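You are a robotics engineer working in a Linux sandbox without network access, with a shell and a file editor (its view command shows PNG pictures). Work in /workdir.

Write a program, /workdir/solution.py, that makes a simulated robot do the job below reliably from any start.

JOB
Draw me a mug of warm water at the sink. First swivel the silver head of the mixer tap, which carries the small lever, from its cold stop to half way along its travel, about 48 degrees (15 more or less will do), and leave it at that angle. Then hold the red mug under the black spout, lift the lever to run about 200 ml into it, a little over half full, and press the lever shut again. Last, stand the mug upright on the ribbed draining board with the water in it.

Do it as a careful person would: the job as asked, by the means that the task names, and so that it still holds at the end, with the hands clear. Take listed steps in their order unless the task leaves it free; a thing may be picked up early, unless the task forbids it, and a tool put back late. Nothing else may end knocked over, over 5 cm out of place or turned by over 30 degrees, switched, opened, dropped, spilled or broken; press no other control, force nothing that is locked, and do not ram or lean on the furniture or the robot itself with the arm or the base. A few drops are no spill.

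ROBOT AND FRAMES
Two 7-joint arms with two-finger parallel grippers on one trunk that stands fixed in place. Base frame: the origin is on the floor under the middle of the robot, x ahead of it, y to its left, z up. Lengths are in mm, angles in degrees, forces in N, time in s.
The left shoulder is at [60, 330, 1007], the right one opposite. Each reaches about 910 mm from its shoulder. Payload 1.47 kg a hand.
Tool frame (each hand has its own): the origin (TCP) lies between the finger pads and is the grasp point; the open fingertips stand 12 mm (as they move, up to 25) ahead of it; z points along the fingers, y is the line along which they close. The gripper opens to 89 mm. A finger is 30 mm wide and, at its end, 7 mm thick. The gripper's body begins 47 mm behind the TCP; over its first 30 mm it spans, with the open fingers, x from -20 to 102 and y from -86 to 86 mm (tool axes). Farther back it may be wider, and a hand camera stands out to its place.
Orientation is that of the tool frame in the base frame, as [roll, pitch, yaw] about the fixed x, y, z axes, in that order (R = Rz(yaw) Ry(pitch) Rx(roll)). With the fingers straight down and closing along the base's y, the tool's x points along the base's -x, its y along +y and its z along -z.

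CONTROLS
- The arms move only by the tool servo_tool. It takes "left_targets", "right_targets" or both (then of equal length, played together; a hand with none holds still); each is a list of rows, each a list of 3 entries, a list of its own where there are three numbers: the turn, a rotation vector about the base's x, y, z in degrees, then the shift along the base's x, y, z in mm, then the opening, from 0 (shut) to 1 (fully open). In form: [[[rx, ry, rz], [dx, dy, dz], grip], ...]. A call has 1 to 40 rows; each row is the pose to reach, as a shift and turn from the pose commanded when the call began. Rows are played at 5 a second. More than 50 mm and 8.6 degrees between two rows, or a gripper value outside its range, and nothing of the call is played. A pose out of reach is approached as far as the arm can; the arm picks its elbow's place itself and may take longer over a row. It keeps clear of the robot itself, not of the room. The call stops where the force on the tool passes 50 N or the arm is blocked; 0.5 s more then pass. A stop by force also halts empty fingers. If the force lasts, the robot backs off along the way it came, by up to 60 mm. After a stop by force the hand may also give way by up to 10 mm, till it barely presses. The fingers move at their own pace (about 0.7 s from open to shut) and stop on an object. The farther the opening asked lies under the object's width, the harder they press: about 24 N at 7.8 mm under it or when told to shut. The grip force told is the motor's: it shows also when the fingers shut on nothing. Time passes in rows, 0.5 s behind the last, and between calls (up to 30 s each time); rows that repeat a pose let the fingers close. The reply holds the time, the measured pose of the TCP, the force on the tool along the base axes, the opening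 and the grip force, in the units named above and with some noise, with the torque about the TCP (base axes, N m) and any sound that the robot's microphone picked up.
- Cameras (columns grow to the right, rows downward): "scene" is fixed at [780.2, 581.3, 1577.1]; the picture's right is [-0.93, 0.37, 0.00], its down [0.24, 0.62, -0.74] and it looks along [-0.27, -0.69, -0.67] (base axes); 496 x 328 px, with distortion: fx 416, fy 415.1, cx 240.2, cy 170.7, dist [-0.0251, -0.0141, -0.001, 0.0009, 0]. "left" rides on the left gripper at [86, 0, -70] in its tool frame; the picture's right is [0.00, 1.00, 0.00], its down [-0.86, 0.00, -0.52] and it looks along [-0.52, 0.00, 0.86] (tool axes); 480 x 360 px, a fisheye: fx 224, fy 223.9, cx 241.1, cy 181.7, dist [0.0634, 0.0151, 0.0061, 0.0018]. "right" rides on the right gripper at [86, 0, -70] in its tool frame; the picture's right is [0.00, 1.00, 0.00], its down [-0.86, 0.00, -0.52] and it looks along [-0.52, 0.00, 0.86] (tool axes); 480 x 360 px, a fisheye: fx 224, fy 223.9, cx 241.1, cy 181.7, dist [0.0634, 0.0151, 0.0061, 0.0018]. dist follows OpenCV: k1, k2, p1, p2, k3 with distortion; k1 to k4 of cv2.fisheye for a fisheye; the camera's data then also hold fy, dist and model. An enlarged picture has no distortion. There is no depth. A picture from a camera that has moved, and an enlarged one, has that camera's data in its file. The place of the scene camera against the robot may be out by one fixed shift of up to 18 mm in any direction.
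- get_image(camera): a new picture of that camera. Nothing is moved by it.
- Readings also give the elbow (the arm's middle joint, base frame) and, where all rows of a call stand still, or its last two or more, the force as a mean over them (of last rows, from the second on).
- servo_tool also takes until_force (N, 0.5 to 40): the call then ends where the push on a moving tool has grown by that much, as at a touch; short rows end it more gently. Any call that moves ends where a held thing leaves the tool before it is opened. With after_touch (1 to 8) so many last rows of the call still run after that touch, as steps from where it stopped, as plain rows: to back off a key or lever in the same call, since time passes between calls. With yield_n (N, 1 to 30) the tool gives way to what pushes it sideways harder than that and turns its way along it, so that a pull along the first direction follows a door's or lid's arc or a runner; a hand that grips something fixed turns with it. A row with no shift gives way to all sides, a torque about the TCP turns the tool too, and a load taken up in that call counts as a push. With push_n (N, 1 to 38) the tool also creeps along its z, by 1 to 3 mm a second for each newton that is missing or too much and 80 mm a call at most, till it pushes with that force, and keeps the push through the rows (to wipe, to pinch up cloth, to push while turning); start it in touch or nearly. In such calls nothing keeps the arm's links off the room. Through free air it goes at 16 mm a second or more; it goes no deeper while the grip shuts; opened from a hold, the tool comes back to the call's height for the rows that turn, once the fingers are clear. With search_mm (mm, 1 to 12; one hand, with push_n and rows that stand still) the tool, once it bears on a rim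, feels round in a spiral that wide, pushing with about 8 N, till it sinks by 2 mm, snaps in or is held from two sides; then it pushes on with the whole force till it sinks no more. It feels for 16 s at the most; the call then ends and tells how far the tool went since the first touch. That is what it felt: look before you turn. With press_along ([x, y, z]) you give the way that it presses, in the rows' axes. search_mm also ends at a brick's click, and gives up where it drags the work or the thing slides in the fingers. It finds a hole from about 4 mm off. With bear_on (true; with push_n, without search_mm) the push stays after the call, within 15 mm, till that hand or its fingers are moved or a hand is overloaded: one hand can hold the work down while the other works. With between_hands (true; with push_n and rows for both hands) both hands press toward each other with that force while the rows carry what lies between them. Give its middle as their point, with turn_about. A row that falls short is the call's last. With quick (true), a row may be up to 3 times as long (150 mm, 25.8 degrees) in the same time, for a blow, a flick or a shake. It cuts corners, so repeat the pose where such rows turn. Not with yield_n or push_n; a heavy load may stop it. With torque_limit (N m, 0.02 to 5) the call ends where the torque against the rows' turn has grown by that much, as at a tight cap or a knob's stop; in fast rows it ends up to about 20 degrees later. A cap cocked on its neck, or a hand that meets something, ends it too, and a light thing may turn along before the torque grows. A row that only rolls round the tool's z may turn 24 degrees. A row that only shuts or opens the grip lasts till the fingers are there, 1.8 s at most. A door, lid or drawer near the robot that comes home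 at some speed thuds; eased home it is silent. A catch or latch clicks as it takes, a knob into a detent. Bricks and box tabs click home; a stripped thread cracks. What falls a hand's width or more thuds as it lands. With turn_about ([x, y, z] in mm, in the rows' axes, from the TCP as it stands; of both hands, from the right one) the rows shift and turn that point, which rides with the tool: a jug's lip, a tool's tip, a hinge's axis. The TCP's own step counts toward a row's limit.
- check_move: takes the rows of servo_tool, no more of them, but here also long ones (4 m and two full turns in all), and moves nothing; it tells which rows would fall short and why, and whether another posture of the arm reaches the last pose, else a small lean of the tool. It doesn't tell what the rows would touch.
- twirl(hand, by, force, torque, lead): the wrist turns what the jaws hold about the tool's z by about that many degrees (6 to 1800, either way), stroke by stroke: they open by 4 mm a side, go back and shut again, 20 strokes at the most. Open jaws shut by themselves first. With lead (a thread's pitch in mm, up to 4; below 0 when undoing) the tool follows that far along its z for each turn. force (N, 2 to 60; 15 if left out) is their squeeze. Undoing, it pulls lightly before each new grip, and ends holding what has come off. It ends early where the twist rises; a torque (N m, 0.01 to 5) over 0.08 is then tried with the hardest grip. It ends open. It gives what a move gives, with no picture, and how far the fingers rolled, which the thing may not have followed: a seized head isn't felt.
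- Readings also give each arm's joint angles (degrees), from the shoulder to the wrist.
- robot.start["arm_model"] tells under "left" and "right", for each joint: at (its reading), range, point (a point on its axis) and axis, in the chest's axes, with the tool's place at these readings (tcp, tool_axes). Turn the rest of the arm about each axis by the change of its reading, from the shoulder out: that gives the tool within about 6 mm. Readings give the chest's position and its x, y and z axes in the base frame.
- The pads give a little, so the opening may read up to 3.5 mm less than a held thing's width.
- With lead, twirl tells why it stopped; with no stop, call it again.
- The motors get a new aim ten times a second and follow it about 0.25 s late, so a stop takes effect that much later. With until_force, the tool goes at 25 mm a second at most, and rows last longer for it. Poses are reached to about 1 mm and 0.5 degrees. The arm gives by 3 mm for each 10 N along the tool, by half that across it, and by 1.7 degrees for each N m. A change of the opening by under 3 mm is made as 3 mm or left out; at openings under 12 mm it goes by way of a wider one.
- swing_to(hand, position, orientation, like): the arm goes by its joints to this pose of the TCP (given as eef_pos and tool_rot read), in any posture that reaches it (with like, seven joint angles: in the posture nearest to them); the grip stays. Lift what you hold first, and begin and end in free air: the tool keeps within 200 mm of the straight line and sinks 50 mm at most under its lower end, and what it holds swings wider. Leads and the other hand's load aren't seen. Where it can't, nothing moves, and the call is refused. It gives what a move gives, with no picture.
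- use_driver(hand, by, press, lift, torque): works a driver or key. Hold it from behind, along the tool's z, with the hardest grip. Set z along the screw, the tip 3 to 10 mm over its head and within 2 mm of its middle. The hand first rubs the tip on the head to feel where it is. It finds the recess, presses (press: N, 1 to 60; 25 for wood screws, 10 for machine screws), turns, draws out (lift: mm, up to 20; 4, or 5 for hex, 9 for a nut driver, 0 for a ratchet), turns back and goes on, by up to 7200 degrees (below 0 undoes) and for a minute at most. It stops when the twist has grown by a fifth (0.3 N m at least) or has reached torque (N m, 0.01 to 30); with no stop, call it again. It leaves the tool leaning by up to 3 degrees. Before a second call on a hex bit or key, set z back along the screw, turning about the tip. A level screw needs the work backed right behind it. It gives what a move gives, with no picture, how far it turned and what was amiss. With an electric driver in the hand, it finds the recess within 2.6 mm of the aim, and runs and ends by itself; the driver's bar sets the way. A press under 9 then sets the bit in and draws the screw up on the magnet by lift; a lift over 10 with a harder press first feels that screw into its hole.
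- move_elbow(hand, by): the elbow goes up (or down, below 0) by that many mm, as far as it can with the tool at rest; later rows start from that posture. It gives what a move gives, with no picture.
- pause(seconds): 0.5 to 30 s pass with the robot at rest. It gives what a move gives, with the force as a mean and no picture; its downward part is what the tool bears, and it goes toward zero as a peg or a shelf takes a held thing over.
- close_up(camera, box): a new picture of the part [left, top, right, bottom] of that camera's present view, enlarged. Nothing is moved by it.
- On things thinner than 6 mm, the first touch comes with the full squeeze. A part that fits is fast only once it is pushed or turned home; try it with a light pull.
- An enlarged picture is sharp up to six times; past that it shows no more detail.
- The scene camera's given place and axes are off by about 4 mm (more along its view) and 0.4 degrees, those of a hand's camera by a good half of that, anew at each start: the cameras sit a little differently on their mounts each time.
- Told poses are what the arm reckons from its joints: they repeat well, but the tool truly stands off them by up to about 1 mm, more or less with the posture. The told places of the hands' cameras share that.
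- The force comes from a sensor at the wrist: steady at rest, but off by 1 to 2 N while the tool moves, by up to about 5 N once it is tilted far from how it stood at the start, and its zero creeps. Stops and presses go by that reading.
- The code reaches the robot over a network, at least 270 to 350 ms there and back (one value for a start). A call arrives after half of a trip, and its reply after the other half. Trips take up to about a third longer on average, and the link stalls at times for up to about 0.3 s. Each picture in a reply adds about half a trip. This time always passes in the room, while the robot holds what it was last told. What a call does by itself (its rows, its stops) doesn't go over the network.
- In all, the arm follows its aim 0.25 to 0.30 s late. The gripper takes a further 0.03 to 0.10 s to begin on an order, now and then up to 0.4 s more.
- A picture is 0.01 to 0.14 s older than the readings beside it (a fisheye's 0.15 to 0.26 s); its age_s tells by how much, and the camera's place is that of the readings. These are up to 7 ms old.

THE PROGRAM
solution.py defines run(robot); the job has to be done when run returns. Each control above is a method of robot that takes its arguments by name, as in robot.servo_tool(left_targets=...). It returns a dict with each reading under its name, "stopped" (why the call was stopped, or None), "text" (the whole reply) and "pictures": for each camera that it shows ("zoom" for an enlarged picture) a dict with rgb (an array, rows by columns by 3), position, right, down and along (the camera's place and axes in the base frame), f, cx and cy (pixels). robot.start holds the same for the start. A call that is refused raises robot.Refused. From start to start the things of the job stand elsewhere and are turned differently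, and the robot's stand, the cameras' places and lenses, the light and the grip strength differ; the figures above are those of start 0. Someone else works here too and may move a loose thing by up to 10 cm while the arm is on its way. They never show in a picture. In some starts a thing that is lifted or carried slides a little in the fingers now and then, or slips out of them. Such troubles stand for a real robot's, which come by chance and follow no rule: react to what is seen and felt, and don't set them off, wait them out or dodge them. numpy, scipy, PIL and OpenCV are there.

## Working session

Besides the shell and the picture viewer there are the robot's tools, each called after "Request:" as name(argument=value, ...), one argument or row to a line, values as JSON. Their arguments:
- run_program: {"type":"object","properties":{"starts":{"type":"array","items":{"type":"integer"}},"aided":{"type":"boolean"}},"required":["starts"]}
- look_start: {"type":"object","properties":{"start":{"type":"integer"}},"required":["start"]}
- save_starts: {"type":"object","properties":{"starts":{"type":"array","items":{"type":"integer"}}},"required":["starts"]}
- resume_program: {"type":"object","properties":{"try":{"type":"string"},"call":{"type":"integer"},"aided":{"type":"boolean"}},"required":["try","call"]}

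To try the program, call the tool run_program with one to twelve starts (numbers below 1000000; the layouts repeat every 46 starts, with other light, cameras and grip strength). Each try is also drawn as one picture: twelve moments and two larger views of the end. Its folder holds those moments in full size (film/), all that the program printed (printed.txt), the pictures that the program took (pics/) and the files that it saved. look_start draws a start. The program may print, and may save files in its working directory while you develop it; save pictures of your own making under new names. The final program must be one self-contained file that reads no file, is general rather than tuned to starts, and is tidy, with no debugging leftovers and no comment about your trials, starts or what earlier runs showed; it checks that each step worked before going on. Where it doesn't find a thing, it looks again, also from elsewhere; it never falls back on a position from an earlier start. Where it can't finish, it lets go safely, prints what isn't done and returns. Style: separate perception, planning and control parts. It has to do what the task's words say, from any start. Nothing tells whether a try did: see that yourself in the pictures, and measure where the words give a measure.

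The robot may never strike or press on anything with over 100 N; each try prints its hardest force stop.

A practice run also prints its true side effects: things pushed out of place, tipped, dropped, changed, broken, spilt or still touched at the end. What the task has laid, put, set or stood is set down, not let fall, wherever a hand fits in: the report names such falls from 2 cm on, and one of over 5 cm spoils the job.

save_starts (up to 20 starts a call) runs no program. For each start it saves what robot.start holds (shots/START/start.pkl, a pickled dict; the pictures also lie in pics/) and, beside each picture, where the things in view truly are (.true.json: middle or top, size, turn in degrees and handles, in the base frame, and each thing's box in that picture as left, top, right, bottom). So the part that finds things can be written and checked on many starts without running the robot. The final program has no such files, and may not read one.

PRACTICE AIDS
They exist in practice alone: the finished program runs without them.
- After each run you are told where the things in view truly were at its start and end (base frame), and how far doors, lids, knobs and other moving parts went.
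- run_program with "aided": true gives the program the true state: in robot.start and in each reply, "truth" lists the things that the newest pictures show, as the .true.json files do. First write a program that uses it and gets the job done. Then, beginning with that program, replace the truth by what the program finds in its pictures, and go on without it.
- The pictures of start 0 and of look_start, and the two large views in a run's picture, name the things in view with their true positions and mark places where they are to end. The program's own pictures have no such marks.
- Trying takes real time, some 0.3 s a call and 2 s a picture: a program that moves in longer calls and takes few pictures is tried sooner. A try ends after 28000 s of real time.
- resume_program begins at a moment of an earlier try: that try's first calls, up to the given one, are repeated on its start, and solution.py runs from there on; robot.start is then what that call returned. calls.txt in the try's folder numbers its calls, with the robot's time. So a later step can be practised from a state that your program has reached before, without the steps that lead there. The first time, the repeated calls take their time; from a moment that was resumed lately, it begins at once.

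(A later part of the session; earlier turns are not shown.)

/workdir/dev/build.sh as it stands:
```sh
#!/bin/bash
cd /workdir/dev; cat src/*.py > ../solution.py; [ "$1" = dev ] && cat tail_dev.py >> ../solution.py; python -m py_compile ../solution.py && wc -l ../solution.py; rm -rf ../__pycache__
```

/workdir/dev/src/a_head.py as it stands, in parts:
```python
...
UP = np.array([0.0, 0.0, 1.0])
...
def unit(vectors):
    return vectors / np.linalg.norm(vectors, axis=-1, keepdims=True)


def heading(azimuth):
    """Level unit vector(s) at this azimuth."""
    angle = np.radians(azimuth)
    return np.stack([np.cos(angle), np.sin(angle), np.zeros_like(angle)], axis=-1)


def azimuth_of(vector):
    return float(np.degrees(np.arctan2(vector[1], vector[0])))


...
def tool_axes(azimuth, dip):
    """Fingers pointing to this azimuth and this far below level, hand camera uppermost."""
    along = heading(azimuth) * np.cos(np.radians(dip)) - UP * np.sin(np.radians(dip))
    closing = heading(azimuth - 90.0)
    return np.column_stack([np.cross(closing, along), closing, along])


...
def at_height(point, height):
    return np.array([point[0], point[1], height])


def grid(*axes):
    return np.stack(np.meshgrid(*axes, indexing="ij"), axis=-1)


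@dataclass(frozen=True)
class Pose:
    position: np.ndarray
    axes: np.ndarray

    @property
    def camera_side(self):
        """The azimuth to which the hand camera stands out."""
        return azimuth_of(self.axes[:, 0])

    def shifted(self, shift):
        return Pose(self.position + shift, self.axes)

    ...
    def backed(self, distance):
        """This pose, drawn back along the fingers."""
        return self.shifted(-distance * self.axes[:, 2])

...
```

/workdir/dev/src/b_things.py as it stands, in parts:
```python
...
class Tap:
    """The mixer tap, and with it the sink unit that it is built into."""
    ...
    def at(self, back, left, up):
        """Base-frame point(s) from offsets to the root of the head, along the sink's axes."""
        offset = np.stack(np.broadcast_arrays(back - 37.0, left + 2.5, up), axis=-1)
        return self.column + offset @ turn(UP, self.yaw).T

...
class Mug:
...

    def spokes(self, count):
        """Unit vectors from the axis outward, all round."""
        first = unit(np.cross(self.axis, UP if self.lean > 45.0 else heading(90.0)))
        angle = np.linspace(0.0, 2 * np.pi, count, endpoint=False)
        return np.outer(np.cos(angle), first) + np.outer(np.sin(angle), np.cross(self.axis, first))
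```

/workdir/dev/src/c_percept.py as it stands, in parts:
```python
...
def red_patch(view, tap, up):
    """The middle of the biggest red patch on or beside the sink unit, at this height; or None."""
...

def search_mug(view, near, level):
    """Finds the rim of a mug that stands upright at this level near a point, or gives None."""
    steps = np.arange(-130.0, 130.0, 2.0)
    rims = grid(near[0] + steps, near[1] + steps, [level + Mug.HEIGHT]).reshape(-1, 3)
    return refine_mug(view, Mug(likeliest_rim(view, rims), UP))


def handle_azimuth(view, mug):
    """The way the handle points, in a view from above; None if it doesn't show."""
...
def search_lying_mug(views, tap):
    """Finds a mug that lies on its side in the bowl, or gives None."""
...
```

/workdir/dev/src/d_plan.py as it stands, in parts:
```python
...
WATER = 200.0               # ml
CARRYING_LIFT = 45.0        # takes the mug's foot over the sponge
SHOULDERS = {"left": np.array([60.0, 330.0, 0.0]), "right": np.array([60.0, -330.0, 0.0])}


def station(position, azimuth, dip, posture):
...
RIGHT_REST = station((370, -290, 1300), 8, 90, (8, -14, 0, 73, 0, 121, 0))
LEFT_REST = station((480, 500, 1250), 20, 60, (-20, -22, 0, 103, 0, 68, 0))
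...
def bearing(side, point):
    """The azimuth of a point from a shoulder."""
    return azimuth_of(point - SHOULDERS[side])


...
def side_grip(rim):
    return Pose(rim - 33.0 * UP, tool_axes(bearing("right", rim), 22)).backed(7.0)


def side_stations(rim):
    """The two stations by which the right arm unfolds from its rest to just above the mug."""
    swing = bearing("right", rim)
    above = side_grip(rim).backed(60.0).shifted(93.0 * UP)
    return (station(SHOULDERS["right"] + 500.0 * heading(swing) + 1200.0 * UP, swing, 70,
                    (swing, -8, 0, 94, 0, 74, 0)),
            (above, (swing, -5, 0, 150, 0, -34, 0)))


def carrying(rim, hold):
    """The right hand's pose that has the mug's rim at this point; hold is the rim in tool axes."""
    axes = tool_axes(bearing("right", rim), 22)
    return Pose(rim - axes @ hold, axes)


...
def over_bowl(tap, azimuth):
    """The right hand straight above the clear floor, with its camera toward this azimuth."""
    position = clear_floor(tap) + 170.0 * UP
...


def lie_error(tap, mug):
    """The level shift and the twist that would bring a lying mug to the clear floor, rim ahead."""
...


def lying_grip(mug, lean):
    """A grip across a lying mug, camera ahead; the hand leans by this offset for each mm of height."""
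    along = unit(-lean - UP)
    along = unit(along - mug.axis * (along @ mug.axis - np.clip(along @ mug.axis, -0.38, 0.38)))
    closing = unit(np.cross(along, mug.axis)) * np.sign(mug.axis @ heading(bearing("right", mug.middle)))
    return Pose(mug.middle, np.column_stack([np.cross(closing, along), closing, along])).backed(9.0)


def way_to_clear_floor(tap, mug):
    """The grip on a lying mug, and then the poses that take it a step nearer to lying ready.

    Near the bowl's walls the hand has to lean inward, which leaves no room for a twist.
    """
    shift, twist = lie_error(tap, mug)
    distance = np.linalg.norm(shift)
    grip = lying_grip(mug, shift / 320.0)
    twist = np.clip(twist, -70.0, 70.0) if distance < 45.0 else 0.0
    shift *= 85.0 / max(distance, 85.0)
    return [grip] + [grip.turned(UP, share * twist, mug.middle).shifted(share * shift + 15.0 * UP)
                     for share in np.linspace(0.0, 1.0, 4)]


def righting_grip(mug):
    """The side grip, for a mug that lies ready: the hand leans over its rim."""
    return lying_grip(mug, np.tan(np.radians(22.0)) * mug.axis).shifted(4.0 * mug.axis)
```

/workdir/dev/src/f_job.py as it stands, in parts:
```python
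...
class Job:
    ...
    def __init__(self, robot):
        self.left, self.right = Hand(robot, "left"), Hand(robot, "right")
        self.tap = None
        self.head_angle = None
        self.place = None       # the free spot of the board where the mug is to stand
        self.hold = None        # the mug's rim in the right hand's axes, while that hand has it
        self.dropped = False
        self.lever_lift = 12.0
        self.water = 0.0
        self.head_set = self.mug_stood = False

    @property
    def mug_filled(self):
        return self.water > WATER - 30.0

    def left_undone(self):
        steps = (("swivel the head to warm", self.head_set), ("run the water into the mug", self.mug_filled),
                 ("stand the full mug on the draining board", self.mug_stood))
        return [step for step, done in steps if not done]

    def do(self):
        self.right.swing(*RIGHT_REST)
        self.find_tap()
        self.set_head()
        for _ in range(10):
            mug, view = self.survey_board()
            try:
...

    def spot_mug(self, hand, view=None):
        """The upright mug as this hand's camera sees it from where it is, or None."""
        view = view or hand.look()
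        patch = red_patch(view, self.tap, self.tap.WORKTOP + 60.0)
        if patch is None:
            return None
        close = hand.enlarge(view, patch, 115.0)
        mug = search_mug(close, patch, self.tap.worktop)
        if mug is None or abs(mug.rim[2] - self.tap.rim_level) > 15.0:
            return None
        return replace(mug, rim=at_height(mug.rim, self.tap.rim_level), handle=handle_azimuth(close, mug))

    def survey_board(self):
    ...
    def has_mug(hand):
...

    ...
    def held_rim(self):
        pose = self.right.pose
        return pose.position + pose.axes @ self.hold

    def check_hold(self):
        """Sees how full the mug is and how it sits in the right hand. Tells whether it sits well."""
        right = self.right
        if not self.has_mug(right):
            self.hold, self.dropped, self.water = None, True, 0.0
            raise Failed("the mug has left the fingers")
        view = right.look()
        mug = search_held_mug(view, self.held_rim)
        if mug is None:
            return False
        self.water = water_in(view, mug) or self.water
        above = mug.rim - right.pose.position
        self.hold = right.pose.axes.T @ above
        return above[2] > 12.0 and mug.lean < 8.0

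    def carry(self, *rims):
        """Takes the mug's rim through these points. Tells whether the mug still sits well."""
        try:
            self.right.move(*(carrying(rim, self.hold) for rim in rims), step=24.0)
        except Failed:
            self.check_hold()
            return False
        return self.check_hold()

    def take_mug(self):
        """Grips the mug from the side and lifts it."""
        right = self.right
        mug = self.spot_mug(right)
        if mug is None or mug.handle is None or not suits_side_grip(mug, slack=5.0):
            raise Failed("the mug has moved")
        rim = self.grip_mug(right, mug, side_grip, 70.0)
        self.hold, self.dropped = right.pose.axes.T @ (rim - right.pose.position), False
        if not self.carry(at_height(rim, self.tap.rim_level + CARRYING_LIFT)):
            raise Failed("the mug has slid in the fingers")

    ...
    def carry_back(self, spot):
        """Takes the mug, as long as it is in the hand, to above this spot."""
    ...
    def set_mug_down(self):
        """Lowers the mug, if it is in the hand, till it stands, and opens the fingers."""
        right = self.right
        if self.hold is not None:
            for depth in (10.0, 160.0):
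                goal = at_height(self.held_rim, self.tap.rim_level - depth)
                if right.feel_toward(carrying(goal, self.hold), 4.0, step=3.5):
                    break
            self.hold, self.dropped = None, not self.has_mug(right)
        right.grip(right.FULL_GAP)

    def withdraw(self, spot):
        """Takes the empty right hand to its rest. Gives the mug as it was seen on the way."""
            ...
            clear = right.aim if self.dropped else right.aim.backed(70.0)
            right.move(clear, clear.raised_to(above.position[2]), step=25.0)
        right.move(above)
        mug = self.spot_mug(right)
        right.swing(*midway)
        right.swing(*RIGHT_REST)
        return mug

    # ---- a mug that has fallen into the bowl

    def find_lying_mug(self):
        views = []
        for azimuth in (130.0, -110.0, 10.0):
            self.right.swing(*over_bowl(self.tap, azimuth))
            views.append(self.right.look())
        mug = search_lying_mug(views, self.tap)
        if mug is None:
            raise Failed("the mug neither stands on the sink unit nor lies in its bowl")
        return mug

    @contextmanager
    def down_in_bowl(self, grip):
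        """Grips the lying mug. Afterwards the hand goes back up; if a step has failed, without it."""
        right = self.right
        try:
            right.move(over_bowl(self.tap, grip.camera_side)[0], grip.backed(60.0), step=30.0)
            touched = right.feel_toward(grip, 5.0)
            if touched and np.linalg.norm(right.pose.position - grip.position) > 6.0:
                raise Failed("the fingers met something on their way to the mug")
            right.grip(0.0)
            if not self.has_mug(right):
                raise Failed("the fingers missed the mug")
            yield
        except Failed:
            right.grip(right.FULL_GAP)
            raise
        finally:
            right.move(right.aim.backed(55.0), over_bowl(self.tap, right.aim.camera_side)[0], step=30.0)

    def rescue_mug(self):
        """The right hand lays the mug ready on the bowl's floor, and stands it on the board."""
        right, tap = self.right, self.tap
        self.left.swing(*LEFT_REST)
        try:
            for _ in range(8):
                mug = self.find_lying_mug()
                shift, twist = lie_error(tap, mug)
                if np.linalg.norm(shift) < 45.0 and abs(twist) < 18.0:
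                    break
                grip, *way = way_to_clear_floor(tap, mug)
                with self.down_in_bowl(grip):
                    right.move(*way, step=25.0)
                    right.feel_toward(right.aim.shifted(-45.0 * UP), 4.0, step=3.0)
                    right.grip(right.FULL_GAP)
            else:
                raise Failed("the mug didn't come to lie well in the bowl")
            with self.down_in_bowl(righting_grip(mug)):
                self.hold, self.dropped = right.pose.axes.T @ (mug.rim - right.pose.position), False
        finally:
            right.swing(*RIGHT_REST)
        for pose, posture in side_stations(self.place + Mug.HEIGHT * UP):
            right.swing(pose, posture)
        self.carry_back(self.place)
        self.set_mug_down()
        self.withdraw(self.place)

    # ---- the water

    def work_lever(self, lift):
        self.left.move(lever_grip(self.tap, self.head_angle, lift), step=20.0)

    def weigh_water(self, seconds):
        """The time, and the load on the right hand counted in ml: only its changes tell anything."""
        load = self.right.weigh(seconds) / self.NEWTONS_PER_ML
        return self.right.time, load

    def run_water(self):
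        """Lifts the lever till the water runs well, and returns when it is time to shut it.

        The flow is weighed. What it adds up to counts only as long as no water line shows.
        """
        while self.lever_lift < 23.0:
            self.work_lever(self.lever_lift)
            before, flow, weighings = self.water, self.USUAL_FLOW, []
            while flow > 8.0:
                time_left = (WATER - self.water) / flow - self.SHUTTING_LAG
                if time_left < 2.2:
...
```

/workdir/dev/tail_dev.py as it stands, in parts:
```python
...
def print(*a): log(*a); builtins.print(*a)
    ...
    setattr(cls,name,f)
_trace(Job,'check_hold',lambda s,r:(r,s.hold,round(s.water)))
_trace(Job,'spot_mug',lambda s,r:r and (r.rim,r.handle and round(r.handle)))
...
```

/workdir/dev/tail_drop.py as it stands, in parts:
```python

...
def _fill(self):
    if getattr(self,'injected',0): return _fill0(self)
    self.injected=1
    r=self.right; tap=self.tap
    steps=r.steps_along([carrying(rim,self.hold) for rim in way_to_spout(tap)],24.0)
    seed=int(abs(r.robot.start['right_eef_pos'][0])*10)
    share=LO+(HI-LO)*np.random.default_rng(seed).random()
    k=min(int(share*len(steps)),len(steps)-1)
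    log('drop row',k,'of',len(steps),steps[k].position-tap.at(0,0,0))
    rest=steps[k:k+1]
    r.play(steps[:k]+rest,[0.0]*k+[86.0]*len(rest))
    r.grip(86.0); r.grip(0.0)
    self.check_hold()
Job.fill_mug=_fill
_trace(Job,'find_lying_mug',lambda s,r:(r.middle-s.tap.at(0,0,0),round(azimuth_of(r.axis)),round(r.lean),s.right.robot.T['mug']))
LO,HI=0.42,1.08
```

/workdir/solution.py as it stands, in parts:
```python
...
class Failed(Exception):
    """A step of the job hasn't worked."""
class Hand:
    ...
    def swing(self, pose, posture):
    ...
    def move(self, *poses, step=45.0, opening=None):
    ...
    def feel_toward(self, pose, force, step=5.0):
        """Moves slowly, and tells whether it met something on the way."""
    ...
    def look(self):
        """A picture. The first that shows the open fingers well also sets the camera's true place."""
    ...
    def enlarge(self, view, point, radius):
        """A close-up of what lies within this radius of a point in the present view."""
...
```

```bash
cd /workdir/dev; python - <<'E'
def sub(f,a,b):
    s=open(f).read(); assert s.count(a)==1,(f,a,s.count(a)); open(f,'w').write(s.replace(a,b))
C='src/c_percept.py'; D='src/d_plan.py'; F='src/f_job.py'
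sub(D,'''CARRYING_LIFT = 45.0        # takes the mug's foot over the sponge
''','''CARRYING_LIFT = 45.0        # takes the mug's foot over the sponge
SIDE_DIP = 22.0             # of the right hand's fingers, as they hold the mug under the spout
STEEP_DIP = 70.0            # as they reach for a mug that stands in the bowl
''')
sub(D,'''tool_axes(bearing("right", rim), 22)).backed(7.0)''','''tool_axes(bearing("right", rim), SIDE_DIP)).backed(7.0)''')
sub(D,'''1200.0 * UP, swing, 70,''','''1200.0 * UP, swing, STEEP_DIP,''')
sub(D,'''def carrying(rim, hold):
    """The right hand's pose that has the mug's rim at this point; hold is the rim in tool axes."""
    axes = tool_axes(bearing("right", rim), 22)
    return Pose(rim - axes @ hold, axes)
''','''@dataclass(frozen=True)
class Hold:
    """How the mug sits in the right hand."""
    rim: np.ndarray         # in tool axes
    dip: float              # of the fingers when the mug is upright

    def carrying(self, rim):
        """The hand's pose that has the mug upright, with its rim at this point."""
        axes = tool_axes(bearing("right", rim), self.dip)
        return Pose(rim - axes @ self.rim, axes)
''')
s=open(D).read(); i=s.index('def lying_grip'); j=s.index('def way_to_clear_floor'); k=s.index('def righting_grip')
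s=s[:i]+'''def lying_grip(mug, lean):
    """A grip across a lying mug, camera ahead; the hand leans by this offset for each mm of height."""
    along = unit(-lean - UP)
    slant = np.clip(along @ mug.axis, -0.38, 0.38)
    along = unit(along - (along @ mug.axis - slant) * mug.axis)
    closing = unit(np.cross(along, mug.axis)) * np.sign(mug.axis @ heading(bearing("right", mug.middle)))
    axes = np.column_stack([np.cross(closing, along), closing, along])
    return Pose(mug.middle - 30.0 * slant * mug.axis, axes).backed(10.0 * abs(slant))


'''+s[j:k]+'''def lifting_grip(tap, mug):
    """The grip that takes the mug out of the bowl, and the dip at which it then has it upright.

    A lying mug gets the side grip, from over its rim. A standing one gets a steep grip that
    misses its handle and leans away from the nozzle.
    """
    if mug.lies:
        return lying_grip(mug, np.tan(np.radians(SIDE_DIP)) * mug.axis), SIDE_DIP
    best = azimuth_of(mug.rim - tap.at(-380.0, -280.0, 0.0))
    options = [best + offset for offset in (0.0, -15.0, 15.0, -30.0, 30.0, -45.0)]
    azimuth = next(option for option in options if abs(wrap(2.0 * (option - mug.handle))) < 112.0)
    return Pose(mug.rim - 24.0 * UP, tool_axes(azimuth, STEEP_DIP)), STEEP_DIP
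'''
open(D,'w').write(s)
sub('src/b_things.py','''    def spokes(self, count):
        """Unit vectors from the axis outward, all round."""
        first = unit(np.cross(self.axis, UP if self.lean > 45.0 else heading(90.0)))
''','''    @property
    def lies(self):
        return self.lean > 45.0

    def spokes(self, count):
        """Unit vectors from the axis outward, all round."""
        first = unit(np.cross(self.axis, heading(90.0)))
''')
sub('src/a_head.py','''    def shifted(self, shift):''','''    def local(self, point):
        """A point of the base frame, in this pose's own axes."""
        return self.axes.T @ (point - self.position)

    def shifted(self, shift):''')
sub(F,'''        self.hold = None        # the mug's rim in the right hand's axes, while that hand has it
''','''        self.hold = None        # how the mug sits in the right hand, while that hand has it
''')
sub(F,'''    def spot_mug(self, hand, view=None):
        """The upright mug as this hand's camera sees it from where it is, or None."""
        view = view or hand.look()
        patch = red_patch(view, self.tap, self.tap.WORKTOP + 60.0)
        if patch is None:
            return None
        close = hand.enlarge(view, patch, 115.0)
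        mug = search_mug(close, patch, self.tap.worktop)
        if mug is None or abs(mug.rim[2] - self.tap.rim_level) > 15.0:
            return None
        return replace(mug, rim=at_height(mug.rim, self.tap.rim_level), handle=handle_azimuth(close, mug))
''','''    def spot_mug(self, hand, view=None, on=Tap.WORKTOP):
        """The mug that stands on this level, as this hand's camera sees it from where it is; or None."""
        view = view or hand.look()
        patch = red_patch(view, self.tap, on + 60.0)
        if patch is None:
            return None
        close = hand.enlarge(view, patch, 115.0)
        rim_level = self.tap.column[2] + on + Mug.HEIGHT
        mug = search_mug(close, at_height(patch, rim_level))
        if mug is None or abs(mug.rim[2] - rim_level) > 15.0:
            return None
        return replace(mug, rim=at_height(mug.rim, rim_level), handle=handle_azimuth(close, mug))
''')
sub(C,'''def search_mug(view, near, level):
    """Finds the rim of a mug that stands upright at this level near a point, or gives None."""
    steps = np.arange(-130.0, 130.0, 2.0)
    rims = grid(near[0] + steps, near[1] + steps, [level + Mug.HEIGHT]).reshape(-1, 3)
''','''def search_mug(view, near):
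    """Finds an upright mug whose rim is near this point and level with it, or gives None."""
    steps = np.arange(-130.0, 130.0, 2.0)
    rims = near + grid(steps, steps, [0.0]).reshape(-1, 3)
''')
sub(F,"pose.axes @ self.hold\n","pose.axes @ self.hold.rim\n")
sub(F,'''        above = mug.rim - right.pose.position
        self.hold = right.pose.axes.T @ above
        return above[2] > 12.0 and mug.lean < 8.0
''','''        self.hold = replace(self.hold, rim=right.pose.local(mug.rim))
        return mug.rim[2] > right.pose.position[2] + 12.0 and mug.lean < 8.0
''')
sub(F,"self.right.move(*(carrying(rim, self.hold) for rim in rims), step=24.0)","self.right.move(*(self.hold.carrying(rim) for rim in rims), step=24.0)")
sub(F,"self.hold, self.dropped = right.pose.axes.T @ (rim - right.pose.position), False","self.hold, self.dropped = Hold(right.pose.local(rim), SIDE_DIP), False")
sub(F,"right.feel_toward(carrying(goal, self.hold), 4.0, step=3.5)","right.feel_toward(self.hold.carrying(goal), 4.0, step=3.5)")
s=open(F).read(); i=s.index('    # ---- a mug that has fallen'); j=s.index('    # ---- the water')
s=s[:i]+'''    # ---- a mug that has fallen into the bowl

    def search_bowl(self):
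        """The mug, standing or lying, as the right hand's camera sees it from three sides."""
        right, views = self.right, []
        for azimuth in (130.0, -110.0, 10.0):
            right.swing(*over_bowl(self.tap, azimuth))
            views.append(right.look())
            mug = self.spot_mug(right, views[-1], on=Tap.BOWL_FLOOR)
            if mug and mug.handle is not None:
                return mug
        mug = search_lying_mug(views, self.tap)
        if mug is None:
            raise Failed("the mug wasn't found, neither on the worktop nor in the bowl")
        return mug

    @contextmanager
    def gripping_in_bowl(self, grip):
        """Goes down and grips the mug. Afterwards the hand goes up again; after a failure, without it."""
        right = self.right
        try:
            right.move(over_bowl(self.tap, grip.camera_side)[0], grip.backed(60.0), step=30.0, opening=right.FULL_GAP)
            if right.feel_toward(grip, 5.0) and np.linalg.norm(right.pose.position - grip.position) > 7.0:
                raise Failed("the fingers met something on their way to the mug")
            right.grip(0.0)
            if not self.has_mug(right):
                raise Failed("the fingers missed the mug")
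            yield
        except Failed:
            right.grip(right.FULL_GAP)
            raise
        finally:
            right.move(right.aim.backed(55.0), over_bowl(self.tap, right.aim.camera_side)[0], step=30.0)

    def ready_mug_in_bowl(self):
        """Gives the mug once it stands, or lies on the clear floor with its rim ahead."""
        right = self.right
        for _ in range(8):
            mug = self.search_bowl()
            shift, twist = lie_error(self.tap, mug)
            if not mug.lies or np.linalg.norm(shift) < 45.0 and abs(twist) < 18.0:
                return mug
            grip, *way = way_to_clear_floor(self.tap, mug)
            with self.gripping_in_bowl(grip):
                right.move(*way, step=25.0)
                right.feel_toward(right.aim.shifted(-45.0 * UP), 4.0, step=3.0)
                right.grip(right.FULL_GAP)
        raise Failed("the mug didn't come to lie ready in the bowl")

    def rescue_mug(self):
        """The right hand takes the mug out of the bowl and stands it on the board."""
        right = self.right
        self.left.swing(*LEFT_REST)
        try:
            mug = self.ready_mug_in_bowl()
            grip, dip = lifting_grip(self.tap, mug)
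            with self.gripping_in_bowl(grip):
                hold = Hold(right.pose.local(mug.rim), dip)
        finally:
            right.swing(*RIGHT_REST)
        stations = side_stations(self.place + Mug.HEIGHT * UP)[:2 if mug.lies else 1]
        for pose, posture in stations:
            right.swing(pose, posture)
        self.hold = hold
        self.carry_back(self.place)
        self.set_mug_down()
        right.move(right.aim.backed(0.0 if self.dropped else 70.0), stations[-1][0], step=30.0)
        for pose, posture in (*stations[:-1], RIGHT_REST):
            right.swing(pose, posture)

'''+s[j:]
open(F,'w').write(s)
sub('tail_dev.py',"(r,s.hold,round(s.water))","(r,s.hold and s.hold.rim,round(s.water))")
sub('tail_drop.py',"carrying(rim,self.hold)","self.hold.carrying(rim)")
sub('tail_drop.py',"'find_lying_mug'","'search_bowl'")
E
grep -n "mug.lean\|\.lean" src/*.py; python - <<'E'
import numpy as np
wrap=lambda a:(a+180)%360-180
print(all(any(abs(wrap(2*(o-h)))<112 for o in (0,-15,15,-30,30,-45)) for h in np.arange(0,360,.25)))
E
cat > tail_drop2.py <<'E'

# ---- dev only: per-start way of losing the mug
_fill1=Job.fill_mug
def _fill2(self):
    global LO,HI
    T=self.right.robot.start['truth']; yaw=int([t for t in T if t['name']=='mug'][0]['yaw'])
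    plan=PLAN.get(yaw)
    if getattr(self,'injected',0) or plan is None: return _fill1(self)
    if plan[0]=='drop': LO=HI=plan[1]; return _fill1(self)
    self.injected=1; r=self.right; tap=self.tap
    # stand it in the bowl with a steep regrip
    self.set_mug_down(); m=self.withdraw(self.place); midway=side_stations(m.rim)[0]
    r.swing(*midway); g=Pose(m.rim-24*UP,tool_axes(bearing('right',m.rim),70))
    r.move(g.backed(70)); r.move(g,step=10); r.grip(0.0); r.move(g.shifted(20*UP),step=10); r.move(midway[0]); r.swing(*RIGHT_REST); r.swing(*over_bowl(tap,plan[3]))
    if self.has_mug(r):
        p=Pose(tap.at(plan[1],plan[2],-202+71),tool_axes(plan[3],70))
        r.move(p.backed(60),p.shifted(12*UP),step=25); r.feel_toward(p.shifted(-15*UP),4.0,step=3.0)
    r.grip(89.0); r.move(r.aim.backed(60),over_bowl(tap,plan[3])[0]); r.swing(*RIGHT_REST)
    self.dropped=True
    raise Lost()
class Lost(Exception): pass
_serve0=Job.serve_mug
def _serve2(self,mug):
    cb,sd,wd=Job.carry_back,Job.set_mug_down,Job.withdraw
    try: _serve0(self,mug)
    except Lost: raise Failed('placed in the bowl')
Job.fill_mug=_fill2; Job.serve_mug=_serve2
PLAN={57:('drop',0.95),-6:('drop',0.76),74:('drop',0.94),169:('drop',0.2),107:('drop',0.3),-70:('drop',0.36),-34:('drop',0.42),-100:('drop',0.47),-169:('stand',-130,-140,30),-138:('stand',-250,-270,-20),37:('stand',-280,-110,60),-125:('stand',-110,-260,0)}
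E
./build.sh dev; cat tail_drop.py tail_drop2.py >> ../solution.py
```

```text
src/b_things.py:95:        return self.lean > 45.0
src/f_job.py:240:        return mug.rim[2] > right.pose.position[2] + 12.0 and mug.lean < 8.0
True
1316 ../solution.py
```

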